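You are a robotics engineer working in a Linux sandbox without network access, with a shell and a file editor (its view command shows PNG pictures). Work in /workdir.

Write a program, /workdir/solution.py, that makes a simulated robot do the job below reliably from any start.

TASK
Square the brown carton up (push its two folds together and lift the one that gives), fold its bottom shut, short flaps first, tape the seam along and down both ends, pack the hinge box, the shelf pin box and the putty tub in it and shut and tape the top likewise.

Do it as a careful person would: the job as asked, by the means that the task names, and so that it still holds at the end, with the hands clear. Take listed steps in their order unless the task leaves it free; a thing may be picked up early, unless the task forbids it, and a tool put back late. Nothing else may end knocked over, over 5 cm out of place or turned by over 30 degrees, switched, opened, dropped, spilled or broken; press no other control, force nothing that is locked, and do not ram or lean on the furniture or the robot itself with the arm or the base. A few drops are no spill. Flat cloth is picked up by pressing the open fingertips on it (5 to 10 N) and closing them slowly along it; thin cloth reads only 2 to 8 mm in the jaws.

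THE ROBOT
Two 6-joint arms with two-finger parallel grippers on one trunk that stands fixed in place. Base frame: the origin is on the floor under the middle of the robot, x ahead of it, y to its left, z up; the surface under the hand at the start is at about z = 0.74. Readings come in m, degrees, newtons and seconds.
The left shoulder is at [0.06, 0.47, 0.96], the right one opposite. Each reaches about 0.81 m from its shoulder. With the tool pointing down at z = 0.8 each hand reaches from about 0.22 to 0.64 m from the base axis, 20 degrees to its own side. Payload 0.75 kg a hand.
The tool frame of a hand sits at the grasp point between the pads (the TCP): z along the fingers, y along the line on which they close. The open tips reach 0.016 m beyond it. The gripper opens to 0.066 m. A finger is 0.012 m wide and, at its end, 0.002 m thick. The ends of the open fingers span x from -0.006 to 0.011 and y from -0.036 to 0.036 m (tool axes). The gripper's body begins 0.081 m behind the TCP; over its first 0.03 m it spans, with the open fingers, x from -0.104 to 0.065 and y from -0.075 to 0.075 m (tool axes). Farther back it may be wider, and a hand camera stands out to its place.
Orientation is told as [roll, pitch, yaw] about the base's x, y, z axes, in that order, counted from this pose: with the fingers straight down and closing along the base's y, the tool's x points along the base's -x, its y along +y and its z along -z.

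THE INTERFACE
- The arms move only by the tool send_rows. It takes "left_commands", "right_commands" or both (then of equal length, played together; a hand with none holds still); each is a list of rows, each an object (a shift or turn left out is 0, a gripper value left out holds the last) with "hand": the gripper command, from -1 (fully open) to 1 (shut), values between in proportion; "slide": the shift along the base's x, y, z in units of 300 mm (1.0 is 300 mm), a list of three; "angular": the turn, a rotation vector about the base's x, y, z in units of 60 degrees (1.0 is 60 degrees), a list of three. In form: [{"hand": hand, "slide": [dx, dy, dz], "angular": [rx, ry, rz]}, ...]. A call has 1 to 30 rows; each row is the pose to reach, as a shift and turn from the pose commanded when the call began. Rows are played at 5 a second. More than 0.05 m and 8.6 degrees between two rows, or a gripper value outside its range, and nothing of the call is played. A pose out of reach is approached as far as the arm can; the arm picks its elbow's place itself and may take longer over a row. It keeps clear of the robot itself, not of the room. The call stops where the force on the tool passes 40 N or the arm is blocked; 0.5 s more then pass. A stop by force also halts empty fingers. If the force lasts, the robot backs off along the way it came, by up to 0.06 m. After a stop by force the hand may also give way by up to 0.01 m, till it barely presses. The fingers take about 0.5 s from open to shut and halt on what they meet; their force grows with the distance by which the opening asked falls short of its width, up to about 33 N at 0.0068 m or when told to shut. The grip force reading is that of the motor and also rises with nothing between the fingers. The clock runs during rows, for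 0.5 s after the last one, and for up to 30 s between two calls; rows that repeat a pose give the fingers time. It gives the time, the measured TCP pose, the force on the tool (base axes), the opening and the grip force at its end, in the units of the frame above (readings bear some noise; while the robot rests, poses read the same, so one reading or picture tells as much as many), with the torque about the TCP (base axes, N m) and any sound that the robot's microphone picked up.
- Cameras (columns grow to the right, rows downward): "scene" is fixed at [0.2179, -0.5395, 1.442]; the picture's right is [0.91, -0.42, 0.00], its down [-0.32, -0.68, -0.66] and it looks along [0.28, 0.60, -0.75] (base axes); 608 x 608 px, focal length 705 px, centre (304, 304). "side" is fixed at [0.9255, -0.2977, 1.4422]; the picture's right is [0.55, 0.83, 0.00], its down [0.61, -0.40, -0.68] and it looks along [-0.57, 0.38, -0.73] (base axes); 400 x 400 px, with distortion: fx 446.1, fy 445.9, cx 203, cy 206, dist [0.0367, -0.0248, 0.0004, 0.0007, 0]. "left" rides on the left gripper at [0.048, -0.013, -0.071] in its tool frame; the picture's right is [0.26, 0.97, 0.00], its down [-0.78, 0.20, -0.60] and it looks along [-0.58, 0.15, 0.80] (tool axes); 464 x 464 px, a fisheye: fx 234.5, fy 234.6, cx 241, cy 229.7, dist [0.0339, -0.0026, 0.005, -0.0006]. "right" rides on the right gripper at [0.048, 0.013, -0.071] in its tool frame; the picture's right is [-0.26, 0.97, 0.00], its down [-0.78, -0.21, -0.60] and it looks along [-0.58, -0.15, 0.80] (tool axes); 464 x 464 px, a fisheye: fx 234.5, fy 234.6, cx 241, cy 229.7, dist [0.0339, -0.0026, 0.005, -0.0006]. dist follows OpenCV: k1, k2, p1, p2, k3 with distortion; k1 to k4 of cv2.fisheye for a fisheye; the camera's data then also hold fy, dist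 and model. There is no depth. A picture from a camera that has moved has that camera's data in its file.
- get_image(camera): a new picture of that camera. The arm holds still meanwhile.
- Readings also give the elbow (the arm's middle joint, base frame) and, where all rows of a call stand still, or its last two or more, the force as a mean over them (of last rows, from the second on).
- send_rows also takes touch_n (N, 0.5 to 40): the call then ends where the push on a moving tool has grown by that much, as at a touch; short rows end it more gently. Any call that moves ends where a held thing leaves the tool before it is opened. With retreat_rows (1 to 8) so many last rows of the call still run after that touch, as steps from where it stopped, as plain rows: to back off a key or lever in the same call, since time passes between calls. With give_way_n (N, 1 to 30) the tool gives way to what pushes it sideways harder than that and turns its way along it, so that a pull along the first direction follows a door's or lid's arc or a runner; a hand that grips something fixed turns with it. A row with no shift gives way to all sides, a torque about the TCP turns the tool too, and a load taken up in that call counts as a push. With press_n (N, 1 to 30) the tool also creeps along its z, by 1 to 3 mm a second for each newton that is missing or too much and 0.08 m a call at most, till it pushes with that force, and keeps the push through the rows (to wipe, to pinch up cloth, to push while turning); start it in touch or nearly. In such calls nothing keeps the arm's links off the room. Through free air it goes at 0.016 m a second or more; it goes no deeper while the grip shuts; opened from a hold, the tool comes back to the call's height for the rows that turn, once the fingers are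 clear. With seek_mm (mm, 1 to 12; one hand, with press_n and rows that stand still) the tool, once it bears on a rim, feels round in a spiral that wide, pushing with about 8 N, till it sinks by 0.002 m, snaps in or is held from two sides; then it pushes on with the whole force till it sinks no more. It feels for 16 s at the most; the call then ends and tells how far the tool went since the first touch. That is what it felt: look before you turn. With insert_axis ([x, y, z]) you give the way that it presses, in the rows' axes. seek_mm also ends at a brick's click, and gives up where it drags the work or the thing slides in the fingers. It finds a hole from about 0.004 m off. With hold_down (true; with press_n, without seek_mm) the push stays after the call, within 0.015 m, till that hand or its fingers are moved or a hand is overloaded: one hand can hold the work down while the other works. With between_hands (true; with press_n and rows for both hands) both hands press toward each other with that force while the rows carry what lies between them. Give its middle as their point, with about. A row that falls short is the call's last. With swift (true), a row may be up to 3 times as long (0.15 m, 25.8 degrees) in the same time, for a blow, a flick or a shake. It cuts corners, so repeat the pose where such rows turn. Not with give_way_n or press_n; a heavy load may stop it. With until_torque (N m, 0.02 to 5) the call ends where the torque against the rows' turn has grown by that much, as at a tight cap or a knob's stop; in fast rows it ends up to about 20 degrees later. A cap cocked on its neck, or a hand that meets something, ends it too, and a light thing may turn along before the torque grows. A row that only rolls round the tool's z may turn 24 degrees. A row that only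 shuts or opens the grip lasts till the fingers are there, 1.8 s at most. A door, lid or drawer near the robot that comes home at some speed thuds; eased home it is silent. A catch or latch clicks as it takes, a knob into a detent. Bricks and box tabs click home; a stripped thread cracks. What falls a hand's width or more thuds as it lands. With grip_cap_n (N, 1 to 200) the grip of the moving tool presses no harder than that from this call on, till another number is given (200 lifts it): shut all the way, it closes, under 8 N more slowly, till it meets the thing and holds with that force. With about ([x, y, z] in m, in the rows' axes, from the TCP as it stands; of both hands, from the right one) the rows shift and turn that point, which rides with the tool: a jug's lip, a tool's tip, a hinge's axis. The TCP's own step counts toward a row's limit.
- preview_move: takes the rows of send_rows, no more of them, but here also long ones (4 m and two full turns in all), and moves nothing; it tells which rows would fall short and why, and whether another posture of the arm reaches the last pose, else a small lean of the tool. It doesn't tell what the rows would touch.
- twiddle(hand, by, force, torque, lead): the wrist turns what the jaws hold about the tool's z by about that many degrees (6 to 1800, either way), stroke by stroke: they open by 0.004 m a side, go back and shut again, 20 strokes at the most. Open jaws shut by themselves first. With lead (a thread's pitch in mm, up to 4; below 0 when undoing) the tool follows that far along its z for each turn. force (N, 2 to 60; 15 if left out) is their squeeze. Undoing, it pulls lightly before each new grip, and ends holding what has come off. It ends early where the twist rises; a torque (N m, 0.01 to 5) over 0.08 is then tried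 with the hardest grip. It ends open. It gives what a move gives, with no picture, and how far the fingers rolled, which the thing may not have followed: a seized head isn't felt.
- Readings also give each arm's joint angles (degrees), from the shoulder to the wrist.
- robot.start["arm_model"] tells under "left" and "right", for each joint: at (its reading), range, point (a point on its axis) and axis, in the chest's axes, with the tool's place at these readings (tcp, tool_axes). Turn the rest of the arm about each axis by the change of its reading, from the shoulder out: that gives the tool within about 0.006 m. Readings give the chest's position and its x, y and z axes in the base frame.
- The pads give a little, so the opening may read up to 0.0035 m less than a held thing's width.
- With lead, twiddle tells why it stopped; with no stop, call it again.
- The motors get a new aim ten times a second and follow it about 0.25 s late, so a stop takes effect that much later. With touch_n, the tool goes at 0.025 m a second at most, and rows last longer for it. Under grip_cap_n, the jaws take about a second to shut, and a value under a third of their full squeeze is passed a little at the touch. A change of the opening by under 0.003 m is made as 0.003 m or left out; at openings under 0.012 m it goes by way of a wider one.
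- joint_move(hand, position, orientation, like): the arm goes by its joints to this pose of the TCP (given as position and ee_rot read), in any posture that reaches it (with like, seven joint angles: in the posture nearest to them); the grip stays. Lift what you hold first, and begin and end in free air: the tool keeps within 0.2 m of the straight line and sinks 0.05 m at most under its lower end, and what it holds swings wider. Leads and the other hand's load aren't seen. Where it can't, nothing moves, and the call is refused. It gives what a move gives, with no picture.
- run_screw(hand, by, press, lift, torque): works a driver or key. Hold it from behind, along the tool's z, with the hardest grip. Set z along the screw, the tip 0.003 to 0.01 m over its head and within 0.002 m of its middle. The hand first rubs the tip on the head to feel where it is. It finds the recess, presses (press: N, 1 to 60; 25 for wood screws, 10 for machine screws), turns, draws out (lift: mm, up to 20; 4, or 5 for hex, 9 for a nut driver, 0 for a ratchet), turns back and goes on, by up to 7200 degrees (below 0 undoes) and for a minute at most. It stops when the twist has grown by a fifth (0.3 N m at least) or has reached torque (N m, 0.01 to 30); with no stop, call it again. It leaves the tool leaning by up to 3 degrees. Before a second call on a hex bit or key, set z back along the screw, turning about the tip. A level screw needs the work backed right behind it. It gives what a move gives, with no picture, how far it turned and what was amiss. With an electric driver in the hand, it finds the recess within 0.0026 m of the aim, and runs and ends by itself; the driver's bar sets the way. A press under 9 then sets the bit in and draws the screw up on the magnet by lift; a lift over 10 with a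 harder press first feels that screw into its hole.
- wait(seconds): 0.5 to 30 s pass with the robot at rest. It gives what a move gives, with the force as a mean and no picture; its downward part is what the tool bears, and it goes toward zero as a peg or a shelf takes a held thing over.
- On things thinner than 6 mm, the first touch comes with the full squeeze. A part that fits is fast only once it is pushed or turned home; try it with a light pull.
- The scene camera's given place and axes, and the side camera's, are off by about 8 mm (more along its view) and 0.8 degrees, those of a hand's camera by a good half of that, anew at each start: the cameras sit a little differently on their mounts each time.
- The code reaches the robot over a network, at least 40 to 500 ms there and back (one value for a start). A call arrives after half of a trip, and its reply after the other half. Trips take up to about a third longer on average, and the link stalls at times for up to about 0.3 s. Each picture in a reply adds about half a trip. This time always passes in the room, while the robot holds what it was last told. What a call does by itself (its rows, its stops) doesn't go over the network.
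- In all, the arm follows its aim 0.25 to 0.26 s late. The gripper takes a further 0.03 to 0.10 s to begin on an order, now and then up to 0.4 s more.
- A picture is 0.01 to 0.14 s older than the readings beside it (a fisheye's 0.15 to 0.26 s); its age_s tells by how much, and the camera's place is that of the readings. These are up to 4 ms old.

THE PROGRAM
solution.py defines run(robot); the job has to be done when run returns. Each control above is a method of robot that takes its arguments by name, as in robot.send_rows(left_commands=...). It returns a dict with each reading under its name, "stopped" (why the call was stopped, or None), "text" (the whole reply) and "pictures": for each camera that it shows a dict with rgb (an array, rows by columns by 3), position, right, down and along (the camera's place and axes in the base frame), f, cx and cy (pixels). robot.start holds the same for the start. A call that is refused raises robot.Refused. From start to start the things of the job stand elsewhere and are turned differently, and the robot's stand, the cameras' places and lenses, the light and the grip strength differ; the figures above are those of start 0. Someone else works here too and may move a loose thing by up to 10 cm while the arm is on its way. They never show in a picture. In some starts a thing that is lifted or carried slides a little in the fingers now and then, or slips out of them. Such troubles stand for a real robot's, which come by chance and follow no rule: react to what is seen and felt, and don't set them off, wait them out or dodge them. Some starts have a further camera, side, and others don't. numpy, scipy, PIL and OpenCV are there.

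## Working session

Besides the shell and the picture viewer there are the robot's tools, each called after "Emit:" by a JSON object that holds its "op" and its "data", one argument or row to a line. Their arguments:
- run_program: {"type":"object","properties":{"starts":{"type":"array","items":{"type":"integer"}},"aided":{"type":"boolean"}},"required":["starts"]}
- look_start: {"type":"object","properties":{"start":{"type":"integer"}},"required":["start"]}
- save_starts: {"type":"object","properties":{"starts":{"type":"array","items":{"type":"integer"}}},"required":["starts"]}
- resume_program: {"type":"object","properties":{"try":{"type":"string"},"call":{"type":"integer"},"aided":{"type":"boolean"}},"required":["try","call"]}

Start 0 reads:
time_s: 0.0
left_position: [0.3462, 0.2336, 1.0311]
left_ee_rot: [0.6, 0.6, -0.2]
left_wrist_force: [0.3, -0.3, -0.4]
left_moment: [0.02, -0.01, 0.03]
left_width: 0.066
left_grip_force: 0.0
left_joint angles: [39.6, 3.0, 0.0, 91.8, 0.0, 86.1, 39.3]
left_elbow: [0.1178, 0.4219, 1.2561]
right_position: [0.2857, -0.04, 1.0385]
right_ee_rot: [-0.7, 0.5, 0.2]
right_wrist_force: [-0.1, 0.2, -1.4]
right_moment: [0.02, 0.01, 0.01]
right_width: 0.066
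right_grip_force: 0.0
right_joint angles: [62.2, 27.4, 0.0, 55.0, 0.1, 98.3, 62.0]
right_elbow: [0.149, -0.3011, 1.199]
chest position: [-0.0, -0.0001, 0.9599]
chest axes: [[1.0, -0.0004, 0.0], [0.0004, 1.0, 0.0], [0.0, 0.0, 1.0]]
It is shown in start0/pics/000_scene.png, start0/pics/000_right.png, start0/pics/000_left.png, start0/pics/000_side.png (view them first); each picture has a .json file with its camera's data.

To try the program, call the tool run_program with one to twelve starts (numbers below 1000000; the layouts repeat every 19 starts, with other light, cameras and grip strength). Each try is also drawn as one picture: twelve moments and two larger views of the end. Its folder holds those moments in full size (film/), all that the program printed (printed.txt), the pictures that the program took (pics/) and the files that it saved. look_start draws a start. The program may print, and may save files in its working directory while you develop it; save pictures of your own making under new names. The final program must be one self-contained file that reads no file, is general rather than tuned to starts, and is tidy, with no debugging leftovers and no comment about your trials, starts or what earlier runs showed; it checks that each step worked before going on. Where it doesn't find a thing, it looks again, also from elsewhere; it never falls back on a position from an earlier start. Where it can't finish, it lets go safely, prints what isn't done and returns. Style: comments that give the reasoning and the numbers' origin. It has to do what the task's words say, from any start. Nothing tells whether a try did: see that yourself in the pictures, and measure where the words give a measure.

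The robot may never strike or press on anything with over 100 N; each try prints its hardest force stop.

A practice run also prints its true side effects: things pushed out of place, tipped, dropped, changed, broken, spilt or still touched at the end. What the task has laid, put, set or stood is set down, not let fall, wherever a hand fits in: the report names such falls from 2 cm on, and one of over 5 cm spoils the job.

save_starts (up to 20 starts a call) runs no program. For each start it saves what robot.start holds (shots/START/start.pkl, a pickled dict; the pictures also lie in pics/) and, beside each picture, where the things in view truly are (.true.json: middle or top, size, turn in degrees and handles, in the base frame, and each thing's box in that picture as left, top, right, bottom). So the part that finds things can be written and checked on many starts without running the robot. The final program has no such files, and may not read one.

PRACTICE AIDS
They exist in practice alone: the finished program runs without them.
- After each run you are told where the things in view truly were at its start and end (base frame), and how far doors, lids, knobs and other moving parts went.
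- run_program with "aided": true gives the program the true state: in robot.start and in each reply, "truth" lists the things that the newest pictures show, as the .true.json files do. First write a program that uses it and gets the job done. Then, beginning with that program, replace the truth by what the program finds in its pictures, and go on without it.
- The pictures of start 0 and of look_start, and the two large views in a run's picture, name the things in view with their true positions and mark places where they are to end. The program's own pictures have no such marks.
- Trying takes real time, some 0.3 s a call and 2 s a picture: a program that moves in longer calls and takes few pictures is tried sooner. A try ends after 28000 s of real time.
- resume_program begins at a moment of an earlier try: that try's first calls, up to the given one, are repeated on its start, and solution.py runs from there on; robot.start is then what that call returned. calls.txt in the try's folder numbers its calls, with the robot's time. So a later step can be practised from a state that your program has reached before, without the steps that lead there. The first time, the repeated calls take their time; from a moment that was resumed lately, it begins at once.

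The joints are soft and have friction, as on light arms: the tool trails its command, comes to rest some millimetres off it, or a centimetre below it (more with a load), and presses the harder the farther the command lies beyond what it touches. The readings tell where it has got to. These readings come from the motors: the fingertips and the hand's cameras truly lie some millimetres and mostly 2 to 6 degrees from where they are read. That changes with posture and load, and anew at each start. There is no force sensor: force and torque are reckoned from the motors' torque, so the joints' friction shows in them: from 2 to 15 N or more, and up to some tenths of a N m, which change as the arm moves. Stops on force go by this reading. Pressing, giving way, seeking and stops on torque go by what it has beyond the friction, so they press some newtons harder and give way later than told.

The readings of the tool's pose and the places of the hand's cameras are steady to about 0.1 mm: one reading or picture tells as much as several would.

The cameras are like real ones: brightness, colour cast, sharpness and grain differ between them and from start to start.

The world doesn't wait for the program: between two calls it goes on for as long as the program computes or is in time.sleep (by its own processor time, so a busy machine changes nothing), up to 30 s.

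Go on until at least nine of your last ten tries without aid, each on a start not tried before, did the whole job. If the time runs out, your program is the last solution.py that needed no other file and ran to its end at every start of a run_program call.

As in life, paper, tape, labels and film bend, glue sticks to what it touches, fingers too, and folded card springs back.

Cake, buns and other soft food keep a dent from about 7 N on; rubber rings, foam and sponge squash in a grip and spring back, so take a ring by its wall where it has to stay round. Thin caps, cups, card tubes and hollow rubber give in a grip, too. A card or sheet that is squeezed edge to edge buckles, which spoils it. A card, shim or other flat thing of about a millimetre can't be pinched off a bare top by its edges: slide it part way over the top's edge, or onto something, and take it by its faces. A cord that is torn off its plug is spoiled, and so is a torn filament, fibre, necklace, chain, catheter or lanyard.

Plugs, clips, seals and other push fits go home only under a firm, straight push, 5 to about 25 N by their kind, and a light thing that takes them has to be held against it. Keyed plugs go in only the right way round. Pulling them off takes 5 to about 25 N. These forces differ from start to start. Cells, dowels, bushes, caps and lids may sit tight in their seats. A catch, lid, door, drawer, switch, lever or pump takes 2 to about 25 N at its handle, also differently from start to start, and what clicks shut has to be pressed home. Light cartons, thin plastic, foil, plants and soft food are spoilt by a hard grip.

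```bash
cd /workdir; ls -laR . | head -50; cat start0/pics/*.json; nproc; free -g; python3 -V; pip list 2>/dev/null
```

```text
.:
total 16
drwxr-xr-x  4 agent agent 4096 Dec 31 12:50 .
drwxr-xr-x 22 root  root  4096 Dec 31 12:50 ..
drwxr-xr-x  2 agent agent 4096 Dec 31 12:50 pics
drwxr-xr-x  3 agent agent 4096 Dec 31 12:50 start0

./pics:
total 8
drwxr-xr-x 2 agent agent 4096 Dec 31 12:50 .
drwxr-xr-x 4 agent agent 4096 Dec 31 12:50 ..

./start0:
total 12
drwxr-xr-x 3 agent agent 4096 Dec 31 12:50 .
drwxr-xr-x 4 agent agent 4096 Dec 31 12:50 ..
drwxr-xr-x 2 agent agent 4096 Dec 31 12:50 pics

./start0/pics:
total 1556
drwxr-xr-x 2 agent agent   4096 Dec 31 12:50 .
drwxr-xr-x 3 agent agent   4096 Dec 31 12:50 ..
-rw-r--r-- 1 agent agent    272 Jan  1  1970 000_left.json
-rw-r--r-- 1 agent agent 318572 Jan  1  1970 000_left.png
-rw-r--r-- 1 agent agent    272 Jan  1  1970 000_right.json
-rw-r--r-- 1 agent agent 351770 Jan  1  1970 000_right.png
-rw-r--r-- 1 agent agent    197 Jan  1  1970 000_scene.json
-rw-r--r-- 1 agent agent 639514 Jan  1  1970 000_scene.png
-rw-r--r-- 1 agent agent    275 Jan  1  1970 000_side.json
-rw-r--r-- 1 agent agent 251861 Jan  1  1970 000_side.png
{"position": [0.2979, 0.22, 1.1031], "right": [-0.2523, 0.9676, 0.0139], "down": [0.7835, 0.1958, 0.5897], "along": [0.5679, 0.1597, -0.8075], "f": 234.5, "cx": 241.0, "cy": 229.7, "fy": 234.6, "dist": [0.0339, -0.0026, 0.005, -0.0006], "model": "fisheye", "age_s": 0.188}{"position": [0.2382, -0.0266, 1.11], "right": [0.252, 0.9676, -0.0125], "down": [0.7819, -0.196, 0.5918], "along": [0.5701, -0.1589, -0.806], "f": 234.5, "cx": 241.0, "cy": 229.7, "fy": 234.6, "dist": [0.0339, -0.0026, 0.005, -0.0006], "model": "fisheye", "age_s": 0.226}{"position": [0.2179, -0.5395, 1.442], "right": [0.9053, -0.4247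, 0.0], "down": [-0.3188, -0.6795, -0.6608], "along": [0.2806, 0.5982, -0.7506], "f": 705.4, "cx": 304.0, "cy": 304.0, "age_s": 0.09}{"position": [0.9255, -0.2977, 1.4422], "right": [0.5513, 0.8343, 0.0], "down": [0.6094, -0.4027, -0.683], "along": [-0.5698, 0.3766, -0.7304], "f": 446.1, "cx": 203.0, "cy": 206.0, "fy": 445.9, "dist": [0.0367, -0.0248, 0.0004, 0.0007, 0], "model": "radial", "age_s": 0.068}2
               total        used        free      shared  buff/cache   available
Mem:               3           0           3           0           0           3
Swap:              0           0           0
Python 3.13.15
```

View /workdir/start0/pics/000_scene.png

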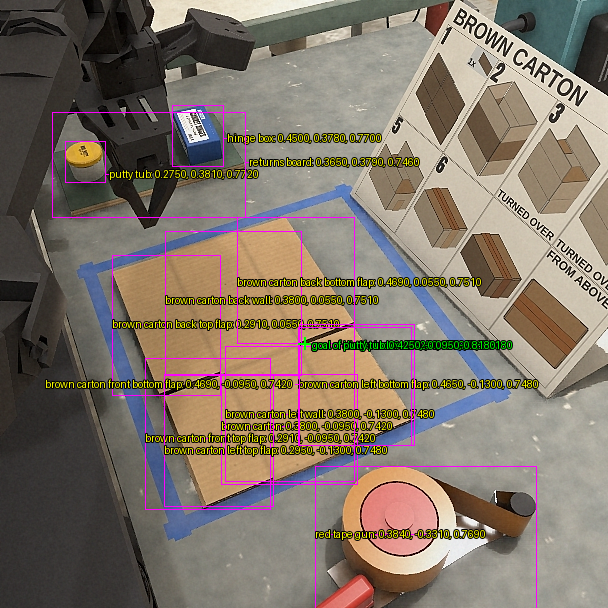

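View /workdir/start0/pics/000_right.png

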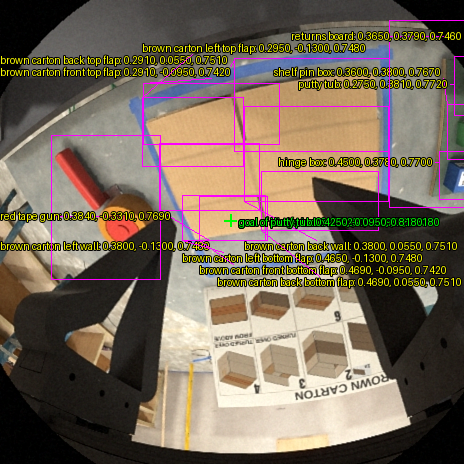

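View /workdir/start0/pics/000_left.png

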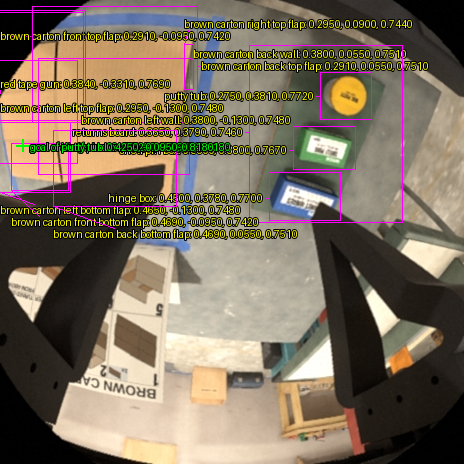

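View /workdir/start0/pics/000_side.png

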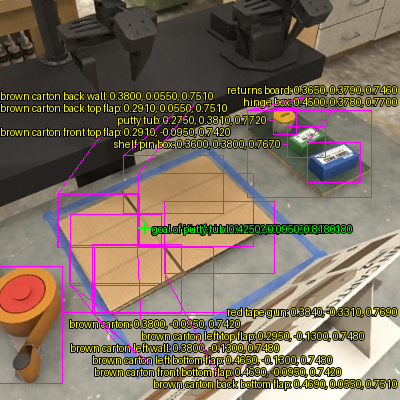

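Emit:
{"op": "save_starts", "data": {
  "starts": [0,1,2,3,4,5,6,7,8,9,10,11,12,13,14,15,16,17,18]
}}

```text
shots/0: start.pkl, pics/000_scene.true.json, pics/000_right.true.json, pics/000_left.true.json, pics/000_side.true.json
shots/1: start.pkl, pics/000_scene.true.json, pics/000_right.true.json, pics/000_left.true.json, pics/000_side.true.json
shots/2: start.pkl, pics/000_scene.true.json, pics/000_right.true.json, pics/000_left.true.json, pics/000_side.true.json
shots/3: start.pkl, pics/000_scene.true.json, pics/000_right.true.json, pics/000_left.true.json, pics/000_side.true.json
shots/4: start.pkl, pics/000_scene.true.json, pics/000_right.true.json, pics/000_left.true.json, pics/000_side.true.json
shots/5: start.pkl, pics/000_scene.true.json, pics/000_right.true.json, pics/000_left.true.json, pics/000_side.true.json
shots/6: start.pkl, pics/000_scene.true.json, pics/000_right.true.json, pics/000_left.true.json, pics/000_side.true.json
shots/7: start.pkl, pics/000_scene.true.json, pics/000_right.true.json, pics/000_left.true.json, pics/000_side.true.json
shots/8: start.pkl, pics/000_scene.true.json, pics/000_right.true.json, pics/000_left.true.json, pics/000_side.true.json
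shots/9: start.pkl, pics/000_scene.true.json, pics/000_right.true.json, pics/000_left.true.json, pics/000_side.true.json
shots/10: start.pkl, pics/000_scene.true.json, pics/000_right.true.json, pics/000_left.true.json, pics/000_side.true.json
shots/11: start.pkl, pics/000_scene.true.json, pics/000_right.true.json, pics/000_left.true.json, pics/000_side.true.json
shots/12: start.pkl, pics/000_scene.true.json, pics/000_right.true.json, pics/000_left.true.json, pics/000_side.true.json
shots/13: start.pkl, pics/000_scene.true.json, pics/000_right.true.json, pics/000_left.true.json, pics/000_side.true.json
shots/14: start.pkl, pics/000_scene.true.json, pics/000_right.true.json, pics/000_left.true.json, pics/000_side.true.json
shots/15: start.pkl, pics/000_scene.true.json, pics/000_right.true.json, pics/000_left.true.json, pics/000_side.true.json
shots/16: start.pkl, pics/000_scene.true.json, pics/000_right.true.json, pics/000_left.true.json, pics/000_side.true.json
shots/17: start.pkl, pics/000_scene.true.json, pics/000_right.true.json, pics/000_left.true.json, pics/000_side.true.json
shots/18: start.pkl, pics/000_scene.true.json, pics/000_right.true.json, pics/000_left.true.json, pics/000_side.true.json
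```

```bash
cd /workdir; ls; ls -R shots | head -40; cat shots/0/pics/*scene*.true.json 2>/dev/null || find . -name '*.true.json' | head
```

```text
pics
shots
start0
shots:
0
1
10
11
12
13
14
15
16
17
18
2
3
4
5
6
7
8
9

shots/0:
pics
start.pkl

shots/0/pics:
000_left.json
000_left.png
000_left.true.json
000_right.json
000_right.png
000_right.true.json
000_scene.json
000_scene.png
000_scene.true.json
000_side.json
000_side.png
000_side.true.json

shots/1:
{"time_s": 0.0, "things": [{"name": "brown carton", "centre": [0.38, -0.095, 0.742], "size": [0.22, 0.101, 0.004], "yaw": 90.0, "tilt": 0, "foot_top_z": [0.74, 0.743], "box": [221, 374, 357, 484]}, {"name": "hinge box", "centre": [0.45, 0.378, 0.77], "size": [0.1, 0.052, 0.036], "yaw": -94.0, "tilt": 0, "foot_top_z": [0.752, 0.788], "box": [172, 105, 223, 166]}, {"name": "brown carton inside", "top": [0.425, -0.095, 0.818], "size": [0.208, 0.138], "yaw": 90.0}, {"name": "shelf pin box", "centre": [0.36, 0.38, 0.767], "size": [0.075, 0.045, 0.03], "yaw": -86.0, "tilt": 0, "foot_top_z": [0.752, 0.782]}, {"name": "putty tub", "centre": [0.275, 0.381, 0.772], "size": [0.054, 0.053, 0.04], "yaw": -91.0, "tilt": 0, "foot_top_z": [0.752, 0.792], "box": [65, 141, 105, 182]}, {"name": "brown carton front top flap", "centre": [0.291, -0.095, 0.742], "handles": [[0.261, -0.095, 0.742]], "moves": "turns", "axis": [0.0, 1.0, 0.0], "pivot": [0.329, -0.095, 0.742], "now": 0.0, "shut_open": [90.0, 0.0], "box": [145, 358, 270, 509]}, {"name": "brown carton back top flap", "centre": [0.291, 0.055, 0.751], "handles": [[0.261, 0.055, 0.751]], "moves": "turns", "axis": [0.0, -1.0, 0.0], "pivot": [0.329, 0.055, 0.751], "now": 0.0, "shut_open": [90.0, 0.0], "box": [112, 255, 220, 395]}, {"name": "brown carton left top flap", "centre": [0.295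, -0.13, 0.748], "handles": [[0.265, -0.13, 0.748]], "moves": "turns", "axis": [0.0, -1.0, -0.03], "pivot": [0.333, -0.13, 0.748], "now": 0.0, "shut_open": [90.0, 0.0], "box": [164, 374, 273, 506]}, {"name": "brown carton back wall", "centre": [0.38, 0.055, 0.751], "moves": "turns", "axis": [1.0, 0.0, 0.0], "pivot": [0.38, 0.165, 0.749], "now": 178.0, "shut_open": [90.0, 0.0], "box": [165, 231, 301, 375]}, {"name": "brown carton left wall", "centre": [0.38, -0.13, 0.748], "moves": "turns", "axis": [1.0, 0.0, 0.0], "pivot": [0.38, -0.055, 0.749], "now": 2.0, "shut_open": [90.0, 0.0], "box": [225, 346, 354, 481]}, {"name": "returns board", "centre": [0.365, 0.379, 0.746], "size": [0.15, 0.27, 0.012], "yaw": -91.0, "tilt": 0, "foot_top_z": [0.74, 0.752], "box": [52, 112, 245, 217]}, {"name": "brown carton right top flap", "centre": [0.295, 0.09, 0.744], "handles": [[0.265, 0.09, 0.744]], "moves": "turns", "axis": [0.0, 1.0, 0.03], "pivot": [0.333, 0.09, 0.744], "now": -0.0, "shut_open": [90.0, 0.0]}, {"name": "brown carton left bottom flap", "centre": [0.465, -0.13, 0.748], "handles": [[0.495, -0.106, 0.749]], "moves": "turns", "axis": [0.0, 1.0, 0.03], "pivot": [0.427, -0.13, 0.748], "now": 0.0, "shut_open": [90.0, 0.0], "box": [298, 327, 411, 445]}, {"name": "brown carton front bottom flap", "centre": [0.469, -0.095, 0.742], "handles": [[0.499, -0.131, 0.742]], "moves": "turns", "axis": [0.0, -1.0, 0.0], "pivot": [0.431, -0.095, 0.742], "now": 0.0, "shut_open": [90.0, 0.0], "box": [299, 324, 414, 445]}, {"name": "brown carton back bottom flap", "centre": [0.469, 0.055, 0.751], "handles": [[0.499, 0.09, 0.751]], "moves": "turns", "axis": [0.0, 1.0, 0.0], "pivot": [0.431, 0.055, 0.751], "now": 0.0, "shut_open": [90.0, 0.0], "box": [237, 217, 354, 343]}, {"name": "red tape gun",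 "centre": [0.384, -0.331, 0.769], "size": [0.307, 0.125, 0.058], "yaw": 11.0, "tilt": 0, "foot_top_z": [0.74, 0.798], "handles": [[0.296, -0.366, 0.769]], "box": [315, 466, 536, 608]}]}
```

```bash
cd /workdir; cat > tr.py <<'E'
import json,glob,pickle
def truth(s):
    d={}
    for f in glob.glob(f'shots/{s}/pics/*.true.json'):
        for t in json.load(open(f))['things']:
            t=dict(t); t.pop('box',None); d[t['name']]=t
    return d
if __name__=='__main__':
    for k,v in sorted(truth(0).items()): print(v)
    for s in range(19):
        d=truth(s); st=pickle.load(open(f'shots/{s}/start.pkl','rb'))
        print(s, list(st['pictures']), st['left_position'], st['right_position'], st['chest position'], st['pictures']['scene']['position'])
        for n in ['brown carton','brown carton inside','red tape gun','hinge box','shelf pin box','putty tub','returns board']:
            if n in d: print('   ',n,{k:v for k,v in d[n].items() if k not in('name','tilt')})
        print('    other', [n for n in d if not n.startswith('brown carton') and n not in ['red tape gun','hinge box','shelf pin box','putty tub','returns board']])
E
python3 tr.py; python3 -c "
import pickle
st=pickle.load(open('shots/0/start.pkl','rb'))
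for k,v in st.items():
    if k!='pictures': print(k,':',v)
"
```

```text
{'name': 'brown carton', 'centre': [0.38, -0.095, 0.742], 'size': [0.22, 0.101, 0.004], 'yaw': 90.0, 'tilt': 0, 'foot_top_z': [0.74, 0.743]}
{'name': 'brown carton back bottom flap', 'centre': [0.469, 0.055, 0.751], 'handles': [[0.499, 0.09, 0.751]], 'moves': 'turns', 'axis': [0.0, 1.0, 0.0], 'pivot': [0.431, 0.055, 0.751], 'now': 0.0, 'shut_open': [90.0, 0.0]}
{'name': 'brown carton back top flap', 'centre': [0.291, 0.055, 0.751], 'handles': [[0.261, 0.055, 0.751]], 'moves': 'turns', 'axis': [0.0, -1.0, 0.0], 'pivot': [0.329, 0.055, 0.751], 'now': 0.0, 'shut_open': [90.0, 0.0]}
{'name': 'brown carton back wall', 'centre': [0.38, 0.055, 0.751], 'moves': 'turns', 'axis': [1.0, 0.0, 0.0], 'pivot': [0.38, 0.165, 0.749], 'now': 178.0, 'shut_open': [90.0, 0.0]}
{'name': 'brown carton front bottom flap', 'centre': [0.469, -0.095, 0.742], 'handles': [[0.499, -0.131, 0.742]], 'moves': 'turns', 'axis': [0.0, -1.0, 0.0], 'pivot': [0.431, -0.095, 0.742], 'now': 0.0, 'shut_open': [90.0, 0.0]}
{'name': 'brown carton front top flap', 'centre': [0.291, -0.095, 0.742], 'handles': [[0.261, -0.095, 0.742]], 'moves': 'turns', 'axis': [0.0, 1.0, 0.0], 'pivot': [0.329, -0.095, 0.742], 'now': 0.0, 'shut_open': [90.0, 0.0]}
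{'name': 'brown carton inside', 'top': [0.425, -0.095, 0.818], 'size': [0.208, 0.138], 'yaw': 90.0}
{'name': 'brown carton left bottom flap', 'centre': [0.465, -0.13, 0.748], 'handles': [[0.495, -0.106, 0.749]], 'moves': 'turns', 'axis': [0.0, 1.0, 0.03], 'pivot': [0.427, -0.13, 0.748], 'now': 0.0, 'shut_open': [90.0, 0.0]}
{'name': 'brown carton left top flap', 'centre': [0.295, -0.13, 0.748], 'handles': [[0.265, -0.13, 0.748]], 'moves': 'turns', 'axis': [0.0, -1.0, -0.03], 'pivot': [0.333, -0.13, 0.748], 'now': 0.0, 'shut_open': [90.0, 0.0]}
{'name': 'brown carton left wall', 'centre': [0.38, -0.13, 0.748], 'moves': 'turns', 'axis': [1.0, 0.0, 0.0], 'pivot': [0.38, -0.055, 0.749], 'now': 2.0, 'shut_open': [90.0, 0.0]}
{'name': 'brown carton right top flap', 'centre': [0.295, 0.09, 0.744], 'handles': [[0.265, 0.09, 0.744]], 'moves': 'turns', 'axis': [0.0, 1.0, 0.03], 'pivot': [0.333, 0.09, 0.744], 'now': -0.0, 'shut_open': [90.0, 0.0]}
{'name': 'hinge box', 'centre': [0.45, 0.378, 0.77], 'size': [0.1, 0.052, 0.036], 'yaw': -94.0, 'tilt': 0, 'foot_top_z': [0.752, 0.788]}
{'name': 'putty tub', 'centre': [0.275, 0.381, 0.772], 'size': [0.054, 0.053, 0.04], 'yaw': -91.0, 'tilt': 0, 'foot_top_z': [0.752, 0.792]}
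{'name': 'red tape gun', 'centre': [0.384, -0.331, 0.769], 'size': [0.307, 0.125, 0.058], 'yaw': 11.0, 'tilt': 0, 'foot_top_z': [0.74, 0.798], 'handles': [[0.296, -0.366, 0.769]]}
{'name': 'returns board', 'centre': [0.365, 0.379, 0.746], 'size': [0.15, 0.27, 0.012], 'yaw': -91.0, 'tilt': 0, 'foot_top_z': [0.74, 0.752]}
{'name': 'shelf pin box', 'centre': [0.36, 0.38, 0.767], 'size': [0.075, 0.045, 0.03], 'yaw': -86.0, 'tilt': 0, 'foot_top_z': [0.752, 0.782]}
0 ['scene', 'right', 'left', 'side'] [0.3462, 0.2336, 1.0311] [0.2857, -0.04, 1.0385] [-0.0, -0.0001, 0.9599] [ 0.2179 -0.5395  1.442 ]
    brown carton {'centre': [0.38, -0.095, 0.742], 'size': [0.22, 0.101, 0.004], 'yaw': 90.0, 'foot_top_z': [0.74, 0.743]}
    brown carton inside {'top': [0.425, -0.095, 0.818], 'size': [0.208, 0.138], 'yaw': 90.0}
    red tape gun {'centre': [0.384, -0.331, 0.769], 'size': [0.307, 0.125, 0.058], 'yaw': 11.0, 'foot_top_z': [0.74, 0.798], 'handles': [[0.296, -0.366, 0.769]]}
    hinge box {'centre': [0.45, 0.378, 0.77], 'size': [0.1, 0.052, 0.036], 'yaw': -94.0, 'foot_top_z': [0.752, 0.788]}
    shelf pin box {'centre': [0.36, 0.38, 0.767], 'size': [0.075, 0.045, 0.03], 'yaw': -86.0, 'foot_top_z': [0.752, 0.782]}
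    putty tub {'centre': [0.275, 0.381, 0.772], 'size': [0.054, 0.053, 0.04], 'yaw': -91.0, 'foot_top_z': [0.752, 0.792]}
    returns board {'centre': [0.365, 0.379, 0.746], 'size': [0.15, 0.27, 0.012], 'yaw': -91.0, 'foot_top_z': [0.74, 0.752]}
    other []
1 ['scene', 'right', 'left', 'side'] [0.4372, 0.3436, 1.0371] [0.3498, -0.0432, 0.9881] [-0.0, -0.0001, 0.96] [-0.162  -0.41    1.7708]
    brown carton inside {'top': [0.425, -0.045, 0.818], 'size': [0.208, 0.138], 'yaw': 90.0}
    red tape gun {'centre': [0.398, -0.26, 0.769], 'size': [0.307, 0.125, 0.058], 'yaw': 7.0, 'foot_top_z': [0.74, 0.798], 'handles': [[0.307, -0.29, 0.769]]}
    hinge box {'centre': [0.431, 0.383, 0.77], 'size': [0.1, 0.052, 0.036], 'yaw': -88.0, 'foot_top_z': [0.752, 0.788]}
    shelf pin box {'centre': [0.341, 0.374, 0.767], 'size': [0.075, 0.045, 0.03], 'yaw': -80.0, 'foot_top_z': [0.752, 0.782]}
    putty tub {'centre': [0.256, 0.366, 0.772], 'size': [0.054, 0.053, 0.04], 'yaw': -84.0, 'foot_top_z': [0.752, 0.792]}
    returns board {'centre': [0.346, 0.375, 0.746], 'size': [0.15, 0.27, 0.012], 'yaw': -84.0, 'foot_top_z': [0.74, 0.752]}
    other []
2 ['scene', 'right', 'left', 'side'] [0.3643, 0.3598, 1.0449] [0.3468, -0.0612, 0.9907] [0.0001, -0.0, 0.96] [-0.5791  1.6522  1.8966]
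    brown carton inside {'top': [0.425, -0.045, 0.818], 'size': [0.208, 0.138], 'yaw': 90.0}
    red tape gun {'centre': [0.36, -0.261, 0.769], 'size': [0.307, 0.125, 0.058], 'yaw': 9.0, 'foot_top_z': [0.74, 0.798], 'handles': [[0.27, -0.292, 0.769]]}
    hinge box {'centre': [0.448, 0.367, 0.77], 'size': [0.1, 0.052, 0.036], 'yaw': -98.0, 'foot_top_z': [0.752, 0.788]}
    shelf pin box {'centre': [0.358, 0.373, 0.767], 'size': [0.075, 0.045, 0.03], 'yaw': -90.0, 'foot_top_z': [0.752, 0.782]}
    putty tub {'centre': [0.273, 0.379, 0.772], 'size': [0.054, 0.053, 0.04], 'yaw': -94.0, 'foot_top_z': [0.752, 0.792]}
    returns board {'centre': [0.363, 0.373, 0.746], 'size': [0.15, 0.27, 0.012], 'yaw': -94.0, 'foot_top_z': [0.74, 0.752]}
    other []
3 ['scene', 'right', 'left', 'side'] [0.4437, 0.388, 1.0163] [0.2802, -0.0682, 1.0685] [0.0002, 0.0, 0.96] [-0.12   -0.4128  1.3023]
    brown carton {'centre': [0.35, -0.074, 0.742], 'size': [0.22, 0.101, 0.004], 'yaw': 83.0, 'foot_top_z': [0.74, 0.743]}
    brown carton inside {'top': [0.395, -0.079, 0.818], 'size': [0.208, 0.138], 'yaw': 83.0}
    hinge box {'centre': [0.467, 0.405, 0.77], 'size': [0.1, 0.052, 0.036], 'yaw': -76.0, 'foot_top_z': [0.752, 0.788]}
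    shelf pin box {'centre': [0.381, 0.378, 0.767], 'size': [0.075, 0.045, 0.03], 'yaw': -68.0, 'foot_top_z': [0.752, 0.782]}
    putty tub {'centre': [0.3, 0.353, 0.772], 'size': [0.054, 0.053, 0.04], 'yaw': -73.0, 'foot_top_z': [0.752, 0.792]}
    returns board {'centre': [0.386, 0.38, 0.746], 'size': [0.15, 0.27, 0.012], 'yaw': -73.0, 'foot_top_z': [0.74, 0.752]}
    other []
4 ['scene', 'right', 'left', 'side'] [0.396, 0.3686, 0.9904] [0.2857, -0.0372, 1.0571] [-0.0001, -0.0, 0.9601] [-0.0153  0.6855  1.8661]
    brown carton inside {'top': [0.425, -0.045, 0.818], 'size': [0.208, 0.138], 'yaw': 90.0}
    hinge box {'centre': [0.352, 0.356, 0.77], 'size': [0.1, 0.052, 0.036], 'yaw': 107.0, 'foot_top_z': [0.752, 0.788]}
    shelf pin box {'centre': [0.436, 0.388, 0.767], 'size': [0.075, 0.045, 0.03], 'yaw': 116.0, 'foot_top_z': [0.752, 0.782]}
    putty tub {'centre': [0.515, 0.419, 0.772], 'size': [0.054, 0.053, 0.04], 'yaw': 111.0, 'foot_top_z': [0.752, 0.792]}
    returns board {'centre': [0.431, 0.386, 0.746], 'size': [0.15, 0.27, 0.012], 'yaw': 111.0, 'foot_top_z': [0.74, 0.752]}
    other []
5 ['scene', 'right', 'left', 'side'] [0.3536, 0.2224, 1.0332] [0.2717, -0.0969, 1.0649] [-0.0001, 0.0001, 0.9599] [-0.1423  0.8666  2.1759]
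    brown carton inside {'top': [0.395, -0.131, 0.818], 'size': [0.208, 0.138], 'yaw': 87.0}
    red tape gun {'centre': [0.438, -0.333, 0.769], 'size': [0.307, 0.125, 0.058], 'yaw': 5.0, 'foot_top_z': [0.74, 0.798], 'handles': [[0.347, -0.359, 0.769]]}
    hinge box {'centre': [0.45, 0.321, 0.77], 'size': [0.1, 0.052, 0.036], 'yaw': -87.0, 'foot_top_z': [0.752, 0.788]}
    shelf pin box {'centre': [0.361, 0.31, 0.767], 'size': [0.075, 0.045, 0.03], 'yaw': -79.0, 'foot_top_z': [0.752, 0.782]}
    putty tub {'centre': [0.276, 0.3, 0.772], 'size': [0.054, 0.053, 0.04], 'yaw': -83.0, 'foot_top_z': [0.752, 0.792]}
    returns board {'centre': [0.365, 0.311, 0.746], 'size': [0.15, 0.27, 0.012], 'yaw': -83.0, 'foot_top_z': [0.74, 0.752]}
    other []
6 ['scene', 'right', 'left', 'side'] [0.3786, 0.3583, 0.9929] [0.345, -0.0699, 0.9763] [0.0002, 0.0001, 0.9601] [-0.2332  0.8911  2.1505]
    brown carton {'centre': [0.38, -0.045, 0.742], 'size': [0.22, 0.101, 0.004], 'yaw': 90.0, 'foot_top_z': [0.74, 0.743]}
    brown carton inside {'top': [0.425, -0.045, 0.818], 'size': [0.208, 0.138], 'yaw': 90.0}
    red tape gun {'centre': [0.391, -0.272, 0.769], 'size': [0.307, 0.125, 0.058], 'yaw': 4.0, 'foot_top_z': [0.74, 0.798], 'handles': [[0.299, -0.296, 0.769]]}
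    hinge box {'centre': [0.482, 0.405, 0.77], 'size': [0.1, 0.052, 0.036], 'yaw': -76.0, 'foot_top_z': [0.752, 0.788]}
    shelf pin box {'centre': [0.396, 0.378, 0.767], 'size': [0.075, 0.045, 0.03], 'yaw': -68.0, 'foot_top_z': [0.752, 0.782]}
    putty tub {'centre': [0.315, 0.353, 0.772], 'size': [0.054, 0.053, 0.04], 'yaw': -73.0, 'foot_top_z': [0.752, 0.792]}
    returns board {'centre': [0.401, 0.38, 0.746], 'size': [0.15, 0.27, 0.012], 'yaw': -73.0, 'foot_top_z': [0.74, 0.752]}
    other []
7 ['scene', 'right', 'left', 'side'] [0.3156, 0.1582, 1.0311] [0.2785, -0.0739, 1.0354] [0.0001, -0.0002, 0.9599] [-0.3562  0.8544  2.1054]
    brown carton inside {'top': [0.425, -0.145, 0.818], 'size': [0.208, 0.138], 'yaw': 90.0}
    hinge box {'centre': [0.563, 0.33, 0.77], 'size': [0.1, 0.052, 0.036], 'yaw': -91.0, 'foot_top_z': [0.752, 0.788]}
    shelf pin box {'centre': [0.473, 0.327, 0.767], 'size': [0.075, 0.045, 0.03], 'yaw': -83.0, 'foot_top_z': [0.752, 0.782]}
    putty tub {'centre': [0.388, 0.324, 0.772], 'size': [0.054, 0.053, 0.04], 'yaw': -88.0, 'foot_top_z': [0.752, 0.792]}
    returns board {'centre': [0.478, 0.327, 0.746], 'size': [0.15, 0.27, 0.012], 'yaw': -88.0, 'foot_top_z': [0.74, 0.752]}
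    other []
8 ['scene', 'right', 'left', 'side'] [0.4429, 0.4011, 0.9845] [0.286, -0.0341, 1.0537] [-0.0, -0.0001, 0.9599] [ 0.2007 -0.5044  1.3865]
    brown carton {'centre': [0.38, -0.045, 0.742], 'size': [0.22, 0.101, 0.004], 'yaw': 90.0, 'foot_top_z': [0.74, 0.743]}
    brown carton inside {'top': [0.425, -0.045, 0.818], 'size': [0.208, 0.138], 'yaw': 90.0}
    hinge box {'centre': [0.428, 0.363, 0.77], 'size': [0.1, 0.052, 0.036], 'yaw': -96.0, 'foot_top_z': [0.752, 0.788]}
    shelf pin box {'centre': [0.338, 0.366, 0.767], 'size': [0.075, 0.045, 0.03], 'yaw': -88.0, 'foot_top_z': [0.752, 0.782]}
    putty tub {'centre': [0.253, 0.37, 0.772], 'size': [0.054, 0.053, 0.04], 'yaw': -92.0, 'foot_top_z': [0.752, 0.792]}
    returns board {'centre': [0.343, 0.366, 0.746], 'size': [0.15, 0.27, 0.012], 'yaw': -92.0, 'foot_top_z': [0.74, 0.752]}
    other []
9 ['scene', 'right', 'left', 'side'] [0.4445, 0.3095, 1.0061] [0.3516, -0.0236, 0.9848] [-0.0001, 0.0, 0.96] [ 0.92   -0.2811  1.3529]
    brown carton {'centre': [0.38, -0.045, 0.742], 'size': [0.22, 0.101, 0.004], 'yaw': 90.0, 'foot_top_z': [0.74, 0.743]}
    brown carton inside {'top': [0.425, -0.045, 0.818], 'size': [0.208, 0.138], 'yaw': 90.0}
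    hinge box {'centre': [0.524, 0.405, 0.77], 'size': [0.1, 0.052, 0.036], 'yaw': -86.0, 'foot_top_z': [0.752, 0.788]}
    shelf pin box {'centre': [0.435, 0.393, 0.767], 'size': [0.075, 0.045, 0.03], 'yaw': -78.0, 'foot_top_z': [0.752, 0.782]}
    putty tub {'centre': [0.35, 0.381, 0.772], 'size': [0.054, 0.053, 0.04], 'yaw': -82.0, 'foot_top_z': [0.752, 0.792]}
    returns board {'centre': [0.439, 0.394, 0.746], 'size': [0.15, 0.27, 0.012], 'yaw': -82.0, 'foot_top_z': [0.74, 0.752]}
    other []
10 ['scene', 'right', 'left', 'side'] [0.3713, 0.28, 1.0549] [0.3503, -0.0378, 1.0016] [-0.0001, -0.0, 0.96] [0.2199 0.2954 1.724 ]
    brown carton {'centre': [0.38, -0.045, 0.742], 'size': [0.22, 0.101, 0.004], 'yaw': 90.0, 'foot_top_z': [0.74, 0.743]}
    brown carton inside {'top': [0.425, -0.045, 0.818], 'size': [0.208, 0.138], 'yaw': 90.0}
    red tape gun {'centre': [0.421, -0.296, 0.769], 'size': [0.307, 0.125, 0.058], 'yaw': 21.0, 'foot_top_z': [0.74, 0.798], 'handles': [[0.341, -0.346, 0.769]]}
    hinge box {'centre': [0.309, 0.451, 0.77], 'size': [0.1, 0.052, 0.036], 'yaw': 59.0, 'foot_top_z': [0.752, 0.788]}
    shelf pin box {'centre': [0.389, 0.41, 0.767], 'size': [0.075, 0.045, 0.03], 'yaw': 67.0, 'foot_top_z': [0.752, 0.782]}
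    putty tub {'centre': [0.464, 0.371, 0.772], 'size': [0.054, 0.053, 0.04], 'yaw': 63.0, 'foot_top_z': [0.752, 0.792]}
    returns board {'centre': [0.384, 0.412, 0.746], 'size': [0.15, 0.27, 0.012], 'yaw': 63.0, 'foot_top_z': [0.74, 0.752]}
    other []
11 ['scene', 'right', 'left', 'side'] [0.3367, 0.2971, 1.0631] [0.2882, -0.0037, 1.0665] [0.0, -0.0001, 0.9597] [ 0.2122 -0.535   1.3211]
    brown carton {'centre': [0.38, -0.045, 0.742], 'size': [0.22, 0.101, 0.004], 'yaw': 90.0, 'foot_top_z': [0.74, 0.743]}
    brown carton inside {'top': [0.425, -0.045, 0.818], 'size': [0.208, 0.138], 'yaw': 90.0}
    red tape gun {'centre': [0.417, -0.298, 0.769], 'size': [0.307, 0.125, 0.058], 'yaw': 1.0, 'foot_top_z': [0.74, 0.798], 'handles': [[0.323, -0.316, 0.769]]}
    hinge box {'centre': [0.321, 0.436, 0.77], 'size': [0.1, 0.052, 0.036], 'yaw': 67.0, 'foot_top_z': [0.752, 0.788]}
    shelf pin box {'centre': [0.406, 0.406, 0.767], 'size': [0.075, 0.045, 0.03], 'yaw': 75.0, 'foot_top_z': [0.752, 0.782]}
    putty tub {'centre': [0.486, 0.378, 0.772], 'size': [0.054, 0.053, 0.04], 'yaw': 70.0, 'foot_top_z': [0.752, 0.792]}
    returns board {'centre': [0.401, 0.408, 0.746], 'size': [0.15, 0.27, 0.012], 'yaw': 70.0, 'foot_top_z': [0.74, 0.752]}
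    other []
12 ['scene', 'right', 'left', 'side'] [0.3732, 0.1859, 0.9877] [0.3313, -0.1209, 1.0295] [-0.0, 0.0002, 0.96] [0.0722 0.7247 1.8479]
    brown carton inside {'top': [0.425, -0.145, 0.818], 'size': [0.208, 0.138], 'yaw': 90.0}
    hinge box {'centre': [0.385, 0.343, 0.77], 'size': [0.1, 0.052, 0.036], 'yaw': 75.0, 'foot_top_z': [0.752, 0.788]}
    shelf pin box {'centre': [0.474, 0.325, 0.767], 'size': [0.075, 0.045, 0.03], 'yaw': 83.0, 'foot_top_z': [0.752, 0.782]}
    putty tub {'centre': [0.557, 0.309, 0.772], 'size': [0.054, 0.053, 0.04], 'yaw': 79.0, 'foot_top_z': [0.752, 0.792]}
    returns board {'centre': [0.469, 0.326, 0.746], 'size': [0.15, 0.27, 0.012], 'yaw': 79.0, 'foot_top_z': [0.74, 0.752]}
    other []
13 ['scene', 'right', 'left', 'side'] [0.348, 0.2307, 1.0013] [0.3473, -0.058, 0.9934] [-0.0, 0.0001, 0.9601] [ 1.1241 -0.3682  1.709 ]
    brown carton {'centre': [0.38, -0.095, 0.742], 'size': [0.22, 0.101, 0.004], 'yaw': 90.0, 'foot_top_z': [0.74, 0.743]}
    brown carton inside {'top': [0.425, -0.095, 0.818], 'size': [0.208, 0.138], 'yaw': 90.0}
    hinge box {'centre': [0.35, 0.285, 0.77], 'size': [0.1, 0.052, 0.036], 'yaw': 180.0, 'foot_top_z': [0.752, 0.788]}
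    shelf pin box {'centre': [0.344, 0.375, 0.767], 'size': [0.075, 0.045, 0.03], 'yaw': -172.0, 'foot_top_z': [0.752, 0.782]}
    putty tub {'centre': [0.339, 0.46, 0.772], 'size': [0.054, 0.053, 0.04], 'yaw': -177.0, 'foot_top_z': [0.752, 0.792]}
    returns board {'centre': [0.344, 0.37, 0.746], 'size': [0.15, 0.27, 0.012], 'yaw': -177.0, 'foot_top_z': [0.74, 0.752]}
    other []
14 ['scene', 'right', 'left', 'side'] [0.3414, 0.2409, 1.0579] [0.3507, -0.0273, 0.9691] [0.0, -0.0, 0.9601] [ 0.0325 -0.2168  1.5575]
    brown carton inside {'top': [0.421, -0.052, 0.818], 'size': [0.208, 0.138], 'yaw': 91.0}
    red tape gun {'centre': [0.406, -0.299, 0.769], 'size': [0.307, 0.125, 0.058], 'yaw': -1.0, 'foot_top_z': [0.74, 0.798], 'handles': [[0.312, -0.314, 0.769]]}
    hinge box {'centre': [0.469, 0.385, 0.77], 'size': [0.1, 0.052, 0.036], 'yaw': -100.0, 'foot_top_z': [0.752, 0.788]}
    shelf pin box {'centre': [0.38, 0.395, 0.767], 'size': [0.075, 0.045, 0.03], 'yaw': -92.0, 'foot_top_z': [0.752, 0.782]}
    putty tub {'centre': [0.296, 0.405, 0.772], 'size': [0.054, 0.053, 0.04], 'yaw': -97.0, 'foot_top_z': [0.752, 0.792]}
    returns board {'centre': [0.385, 0.395, 0.746], 'size': [0.15, 0.27, 0.012], 'yaw': -97.0, 'foot_top_z': [0.74, 0.752]}
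    other ['carton leaflet']
15 ['scene', 'right', 'left', 'side'] [0.3617, 0.2084, 1.02] [0.3491, -0.0466, 0.9987] [-0.0001, -0.0001, 0.96] [1.0798 0.5926 1.689 ]
    brown carton inside {'top': [0.425, -0.095, 0.818], 'size': [0.208, 0.138], 'yaw': 90.0}
    hinge box {'centre': [0.462, 0.351, 0.77], 'size': [0.1, 0.052, 0.036], 'yaw': -100.0, 'foot_top_z': [0.752, 0.788]}
    shelf pin box {'centre': [0.372, 0.361, 0.767], 'size': [0.075, 0.045, 0.03], 'yaw': -92.0, 'foot_top_z': [0.752, 0.782]}
    putty tub {'centre': [0.288, 0.372, 0.772], 'size': [0.054, 0.053, 0.04], 'yaw': -97.0, 'foot_top_z': [0.752, 0.792]}
    returns board {'centre': [0.377, 0.361, 0.746], 'size': [0.15, 0.27, 0.012], 'yaw': -97.0, 'foot_top_z': [0.74, 0.752]}
    other []
16 ['scene', 'right', 'left', 'side'] [0.3579, 0.3093, 1.0145] [0.2869, -0.0222, 1.0347] [-0.0001, -0.0001, 0.9601] [ 0.2245 -0.5408  1.3802]
    brown carton {'centre': [0.364, -0.082, 0.742], 'size': [0.22, 0.101, 0.004], 'yaw': 90.0, 'foot_top_z': [0.74, 0.743]}
    brown carton inside {'top': [0.409, -0.082, 0.818], 'size': [0.208, 0.138], 'yaw': 90.0}
    hinge box {'centre': [0.361, 0.431, 0.77], 'size': [0.1, 0.052, 0.036], 'yaw': 73.0, 'foot_top_z': [0.752, 0.788]}
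    shelf pin box {'centre': [0.448, 0.41, 0.767], 'size': [0.075, 0.045, 0.03], 'yaw': 81.0, 'foot_top_z': [0.752, 0.782]}
    putty tub {'centre': [0.531, 0.389, 0.772], 'size': [0.054, 0.053, 0.04], 'yaw': 76.0, 'foot_top_z': [0.752, 0.792]}
    returns board {'centre': [0.443, 0.411, 0.746], 'size': [0.15, 0.27, 0.012], 'yaw': 76.0, 'foot_top_z': [0.74, 0.752]}
    other []
17 ['scene', 'right', 'left', 'side'] [0.3689, 0.1949, 0.988] [0.3454, -0.0674, 0.9712] [-0.0, -0.0, 0.96] [ 1.0745 -0.1504  1.3818]
    brown carton {'centre': [0.38, -0.095, 0.742], 'size': [0.22, 0.101, 0.004], 'yaw': 90.0, 'foot_top_z': [0.74, 0.743]}
    brown carton inside {'top': [0.425, -0.095, 0.818], 'size': [0.208, 0.138], 'yaw': 90.0}
    red tape gun {'centre': [0.378, -0.313, 0.769], 'size': [0.307, 0.125, 0.058], 'yaw': 8.0, 'foot_top_z': [0.74, 0.798], 'handles': [[0.288, -0.344, 0.769]]}
    hinge box {'centre': [0.336, 0.346, 0.77], 'size': [0.1, 0.052, 0.036], 'yaw': 82.0, 'foot_top_z': [0.752, 0.788]}
    shelf pin box {'centre': [0.426, 0.34, 0.767], 'size': [0.075, 0.045, 0.03], 'yaw': 90.0, 'foot_top_z': [0.752, 0.782]}
    putty tub {'centre': [0.511, 0.334, 0.772], 'size': [0.054, 0.053, 0.04], 'yaw': 86.0, 'foot_top_z': [0.752, 0.792]}
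    returns board {'centre': [0.421, 0.34, 0.746], 'size': [0.15, 0.27, 0.012], 'yaw': 86.0, 'foot_top_z': [0.74, 0.752]}
    other []
18 ['scene', 'right', 'left', 'side'] [0.3249, 0.1373, 1.0178] [0.3382, -0.0975, 1.0089] [0.0001, 0.0001, 0.9599] [0.2055 0.2621 1.7131]
    brown carton inside {'top': [0.425, -0.145, 0.818], 'size': [0.208, 0.138], 'yaw': 90.0}
    hinge box {'centre': [0.525, 0.327, 0.77], 'size': [0.1, 0.052, 0.036], 'yaw': -91.0, 'foot_top_z': [0.752, 0.788]}
    shelf pin box {'centre': [0.435, 0.323, 0.767], 'size': [0.075, 0.045, 0.03], 'yaw': -83.0, 'foot_top_z': [0.752, 0.782]}
    putty tub {'centre': [0.35, 0.319, 0.772], 'size': [0.054, 0.053, 0.04], 'yaw': -87.0, 'foot_top_z': [0.752, 0.792]}
    returns board {'centre': [0.44, 0.323, 0.746], 'size': [0.15, 0.27, 0.012], 'yaw': -87.0, 'foot_top_z': [0.74, 0.752]}
    other []
stopped : None
text : time_s: 0.0
left_position: [0.3462, 0.2336, 1.0311]
left_ee_rot: [0.6, 0.6, -0.2]
left_wrist_force: [0.3, -0.3, -0.4]
left_moment: [0.02, -0.01, 0.03]
left_width: 0.066
left_grip_force: 0.0
left_joint angles: [39.6, 3.0, 0.0, 91.8, 0.0, 86.1, 39.3]
left_elbow: [0.1178, 0.4219, 1.2561]
right_position: [0.2857, -0.04, 1.0385]
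right_ee_rot: [-0.7, 0.5, 0.2]
right_wrist_force: [-0.1, 0.2, -1.4]
right_moment: [0.02, 0.01, 0.01]
right_width: 0.066
right_grip_force: 0.0
right_joint angles: [62.2, 27.4, 0.0, 55.0, 0.1, 98.3, 62.0]
right_elbow: [0.149, -0.3011, 1.199]
chest position: [-0.0, -0.0001, 0.9599]
chest axes: [[1.0, -0.0004, 0.0], [0.0004, 1.0, 0.0], [0.0, 0.0, 1.0]]
time_s : 0.0
left_position : [0.3462, 0.2336, 1.0311]
left_ee_rot : [0.6, 0.6, -0.2]
left_wrist_force : [0.3, -0.3, -0.4]
left_moment : [0.02, -0.01, 0.03]
left_width : 0.066
left_grip_force : 0.0
left_joint angles : [39.6, 3.0, 0.0, 91.8, 0.0, 86.1, 39.3]
left_elbow : [0.1178, 0.4219, 1.2561]
right_position : [0.2857, -0.04, 1.0385]
right_ee_rot : [-0.7, 0.5, 0.2]
right_wrist_force : [-0.1, 0.2, -1.4]
right_moment : [0.02, 0.01, 0.01]
right_width : 0.066
right_grip_force : 0.0
right_joint angles : [62.2, 27.4, 0.0, 55.0, 0.1, 98.3, 62.0]
right_elbow : [0.149, -0.3011, 1.199]
chest position : [-0.0, -0.0001, 0.9599]
chest axes : [[1.0, -0.0004, 0.0], [0.0004, 1.0, 0.0], [0.0, 0.0, 1.0]]
arm_model : {'left': {'at': [39.57, 3.02, 0.0, 91.83, -0.03, 86.06, 39.3], 'range': [[-175.0, 175.0], [-104.0, 70.0], [0.0, 0.0], [2.0, 178.0], [-175.0, 175.0], [-105.0, 126.0], [-175.0, 175.0]], 'point': [[0.06, 0.47, -0.048], [0.06, 0.47, 0.0], [0.06, 0.47, 0.0], [0.118, 0.4221, 0.2964], [0.2717, 0.2951, 0.2795], [0.3485, 0.2316, 0.2711], [0.3472, 0.2328, 0.1663]], 'axis': [[0.0, 0.0, -1.0], [0.637, 0.7709, 0.0], [0.0, 0.0, 0.0], [0.637, 0.7709, 0.0], [-0.7681, 0.6347, 0.0846], [0.637, 0.7709, 0.0006], [0.012, -0.0106, 0.9999]], 'slides': [False, False, False, False, False, False, False], 'tcp': [0.3462, 0.2338, 0.0713], 'tool_axes': [[-0.9999, 0.0038, 0.0112], [0.0039, 0.9999, 0.0106], [-0.0112, 0.0106, -0.9999]]}, 'right': {'at': [62.24, 27.44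, 0.0, 55.03, 0.14, 98.35, 61.97], 'range': [[-175.0, 175.0], [-104.0, 70.0], [0.0, 0.0], [2.0, 178.0], [-175.0, 175.0], [-105.0, 126.0], [-175.0, 175.0]], 'point': [[0.06, -0.47, -0.0481], [0.06, -0.47, 0.0], [0.06, -0.47, 0.0], [0.149, -0.3009, 0.2388], [0.2413, -0.1254, 0.265], [0.2875, -0.0377, 0.2781], [0.2866, -0.0389, 0.1734]], 'axis': [[0.0, 0.0, 1.0], [-0.8849, 0.4657, 0.0], [0.0, 0.0, 0.0], [-0.8849, 0.4657, 0.0], [0.4617, 0.8773, 0.131], [-0.8851, 0.4654, 0.0025], [-0.0089, -0.0115, -0.9999]], 'slides': [False, False, False, False, False, False, False], 'tcp': [0.2858, -0.04, 0.0784], 'tool_axes': [[-1.0, -0.0043, 0.0082], [-0.0044, 0.9999, -0.0115], [-0.0081, -0.0115, -0.9999]]}}
```

View /workdir/shots/0/pics/000_scene.png

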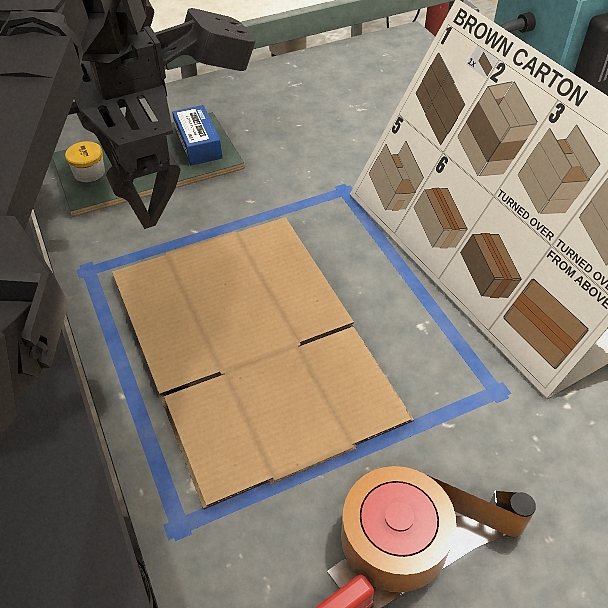

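```bash
cd /workdir; mkdir -p v; cat > mont.py <<'E'
import sys
from PIL import Image, ImageDraw
def mont(files,out,cols=4,size=400,labels=None):
    rows=(len(files)+cols-1)//cols
    M=Image.new('RGB',(cols*size,rows*size))
    for i,f in enumerate(files):
        im=Image.open(f).convert('RGB') if isinstance(f,str) else Image.fromarray(f)
        s=size/max(im.size); im=im.resize((int(im.size[0]*s),int(im.size[1]*s)),Image.LANCZOS)
        ImageDraw.Draw(im).text((3,3),labels[i] if labels else (f[-24:] if isinstance(f,str) else str(i)),fill=(255,255,0))
        M.paste(im,((i%cols)*size,(i//cols)*size))
    M.save(out)
if __name__=='__main__':
    mont(sys.argv[4:],sys.argv[1],int(sys.argv[2]),int(sys.argv[3]))
E
python3 mont.py v/a.png 5 380 $(for i in $(seq 0 18); do echo shots/$i/pics/000_scene.png; done)
```

```text
(no output)
```

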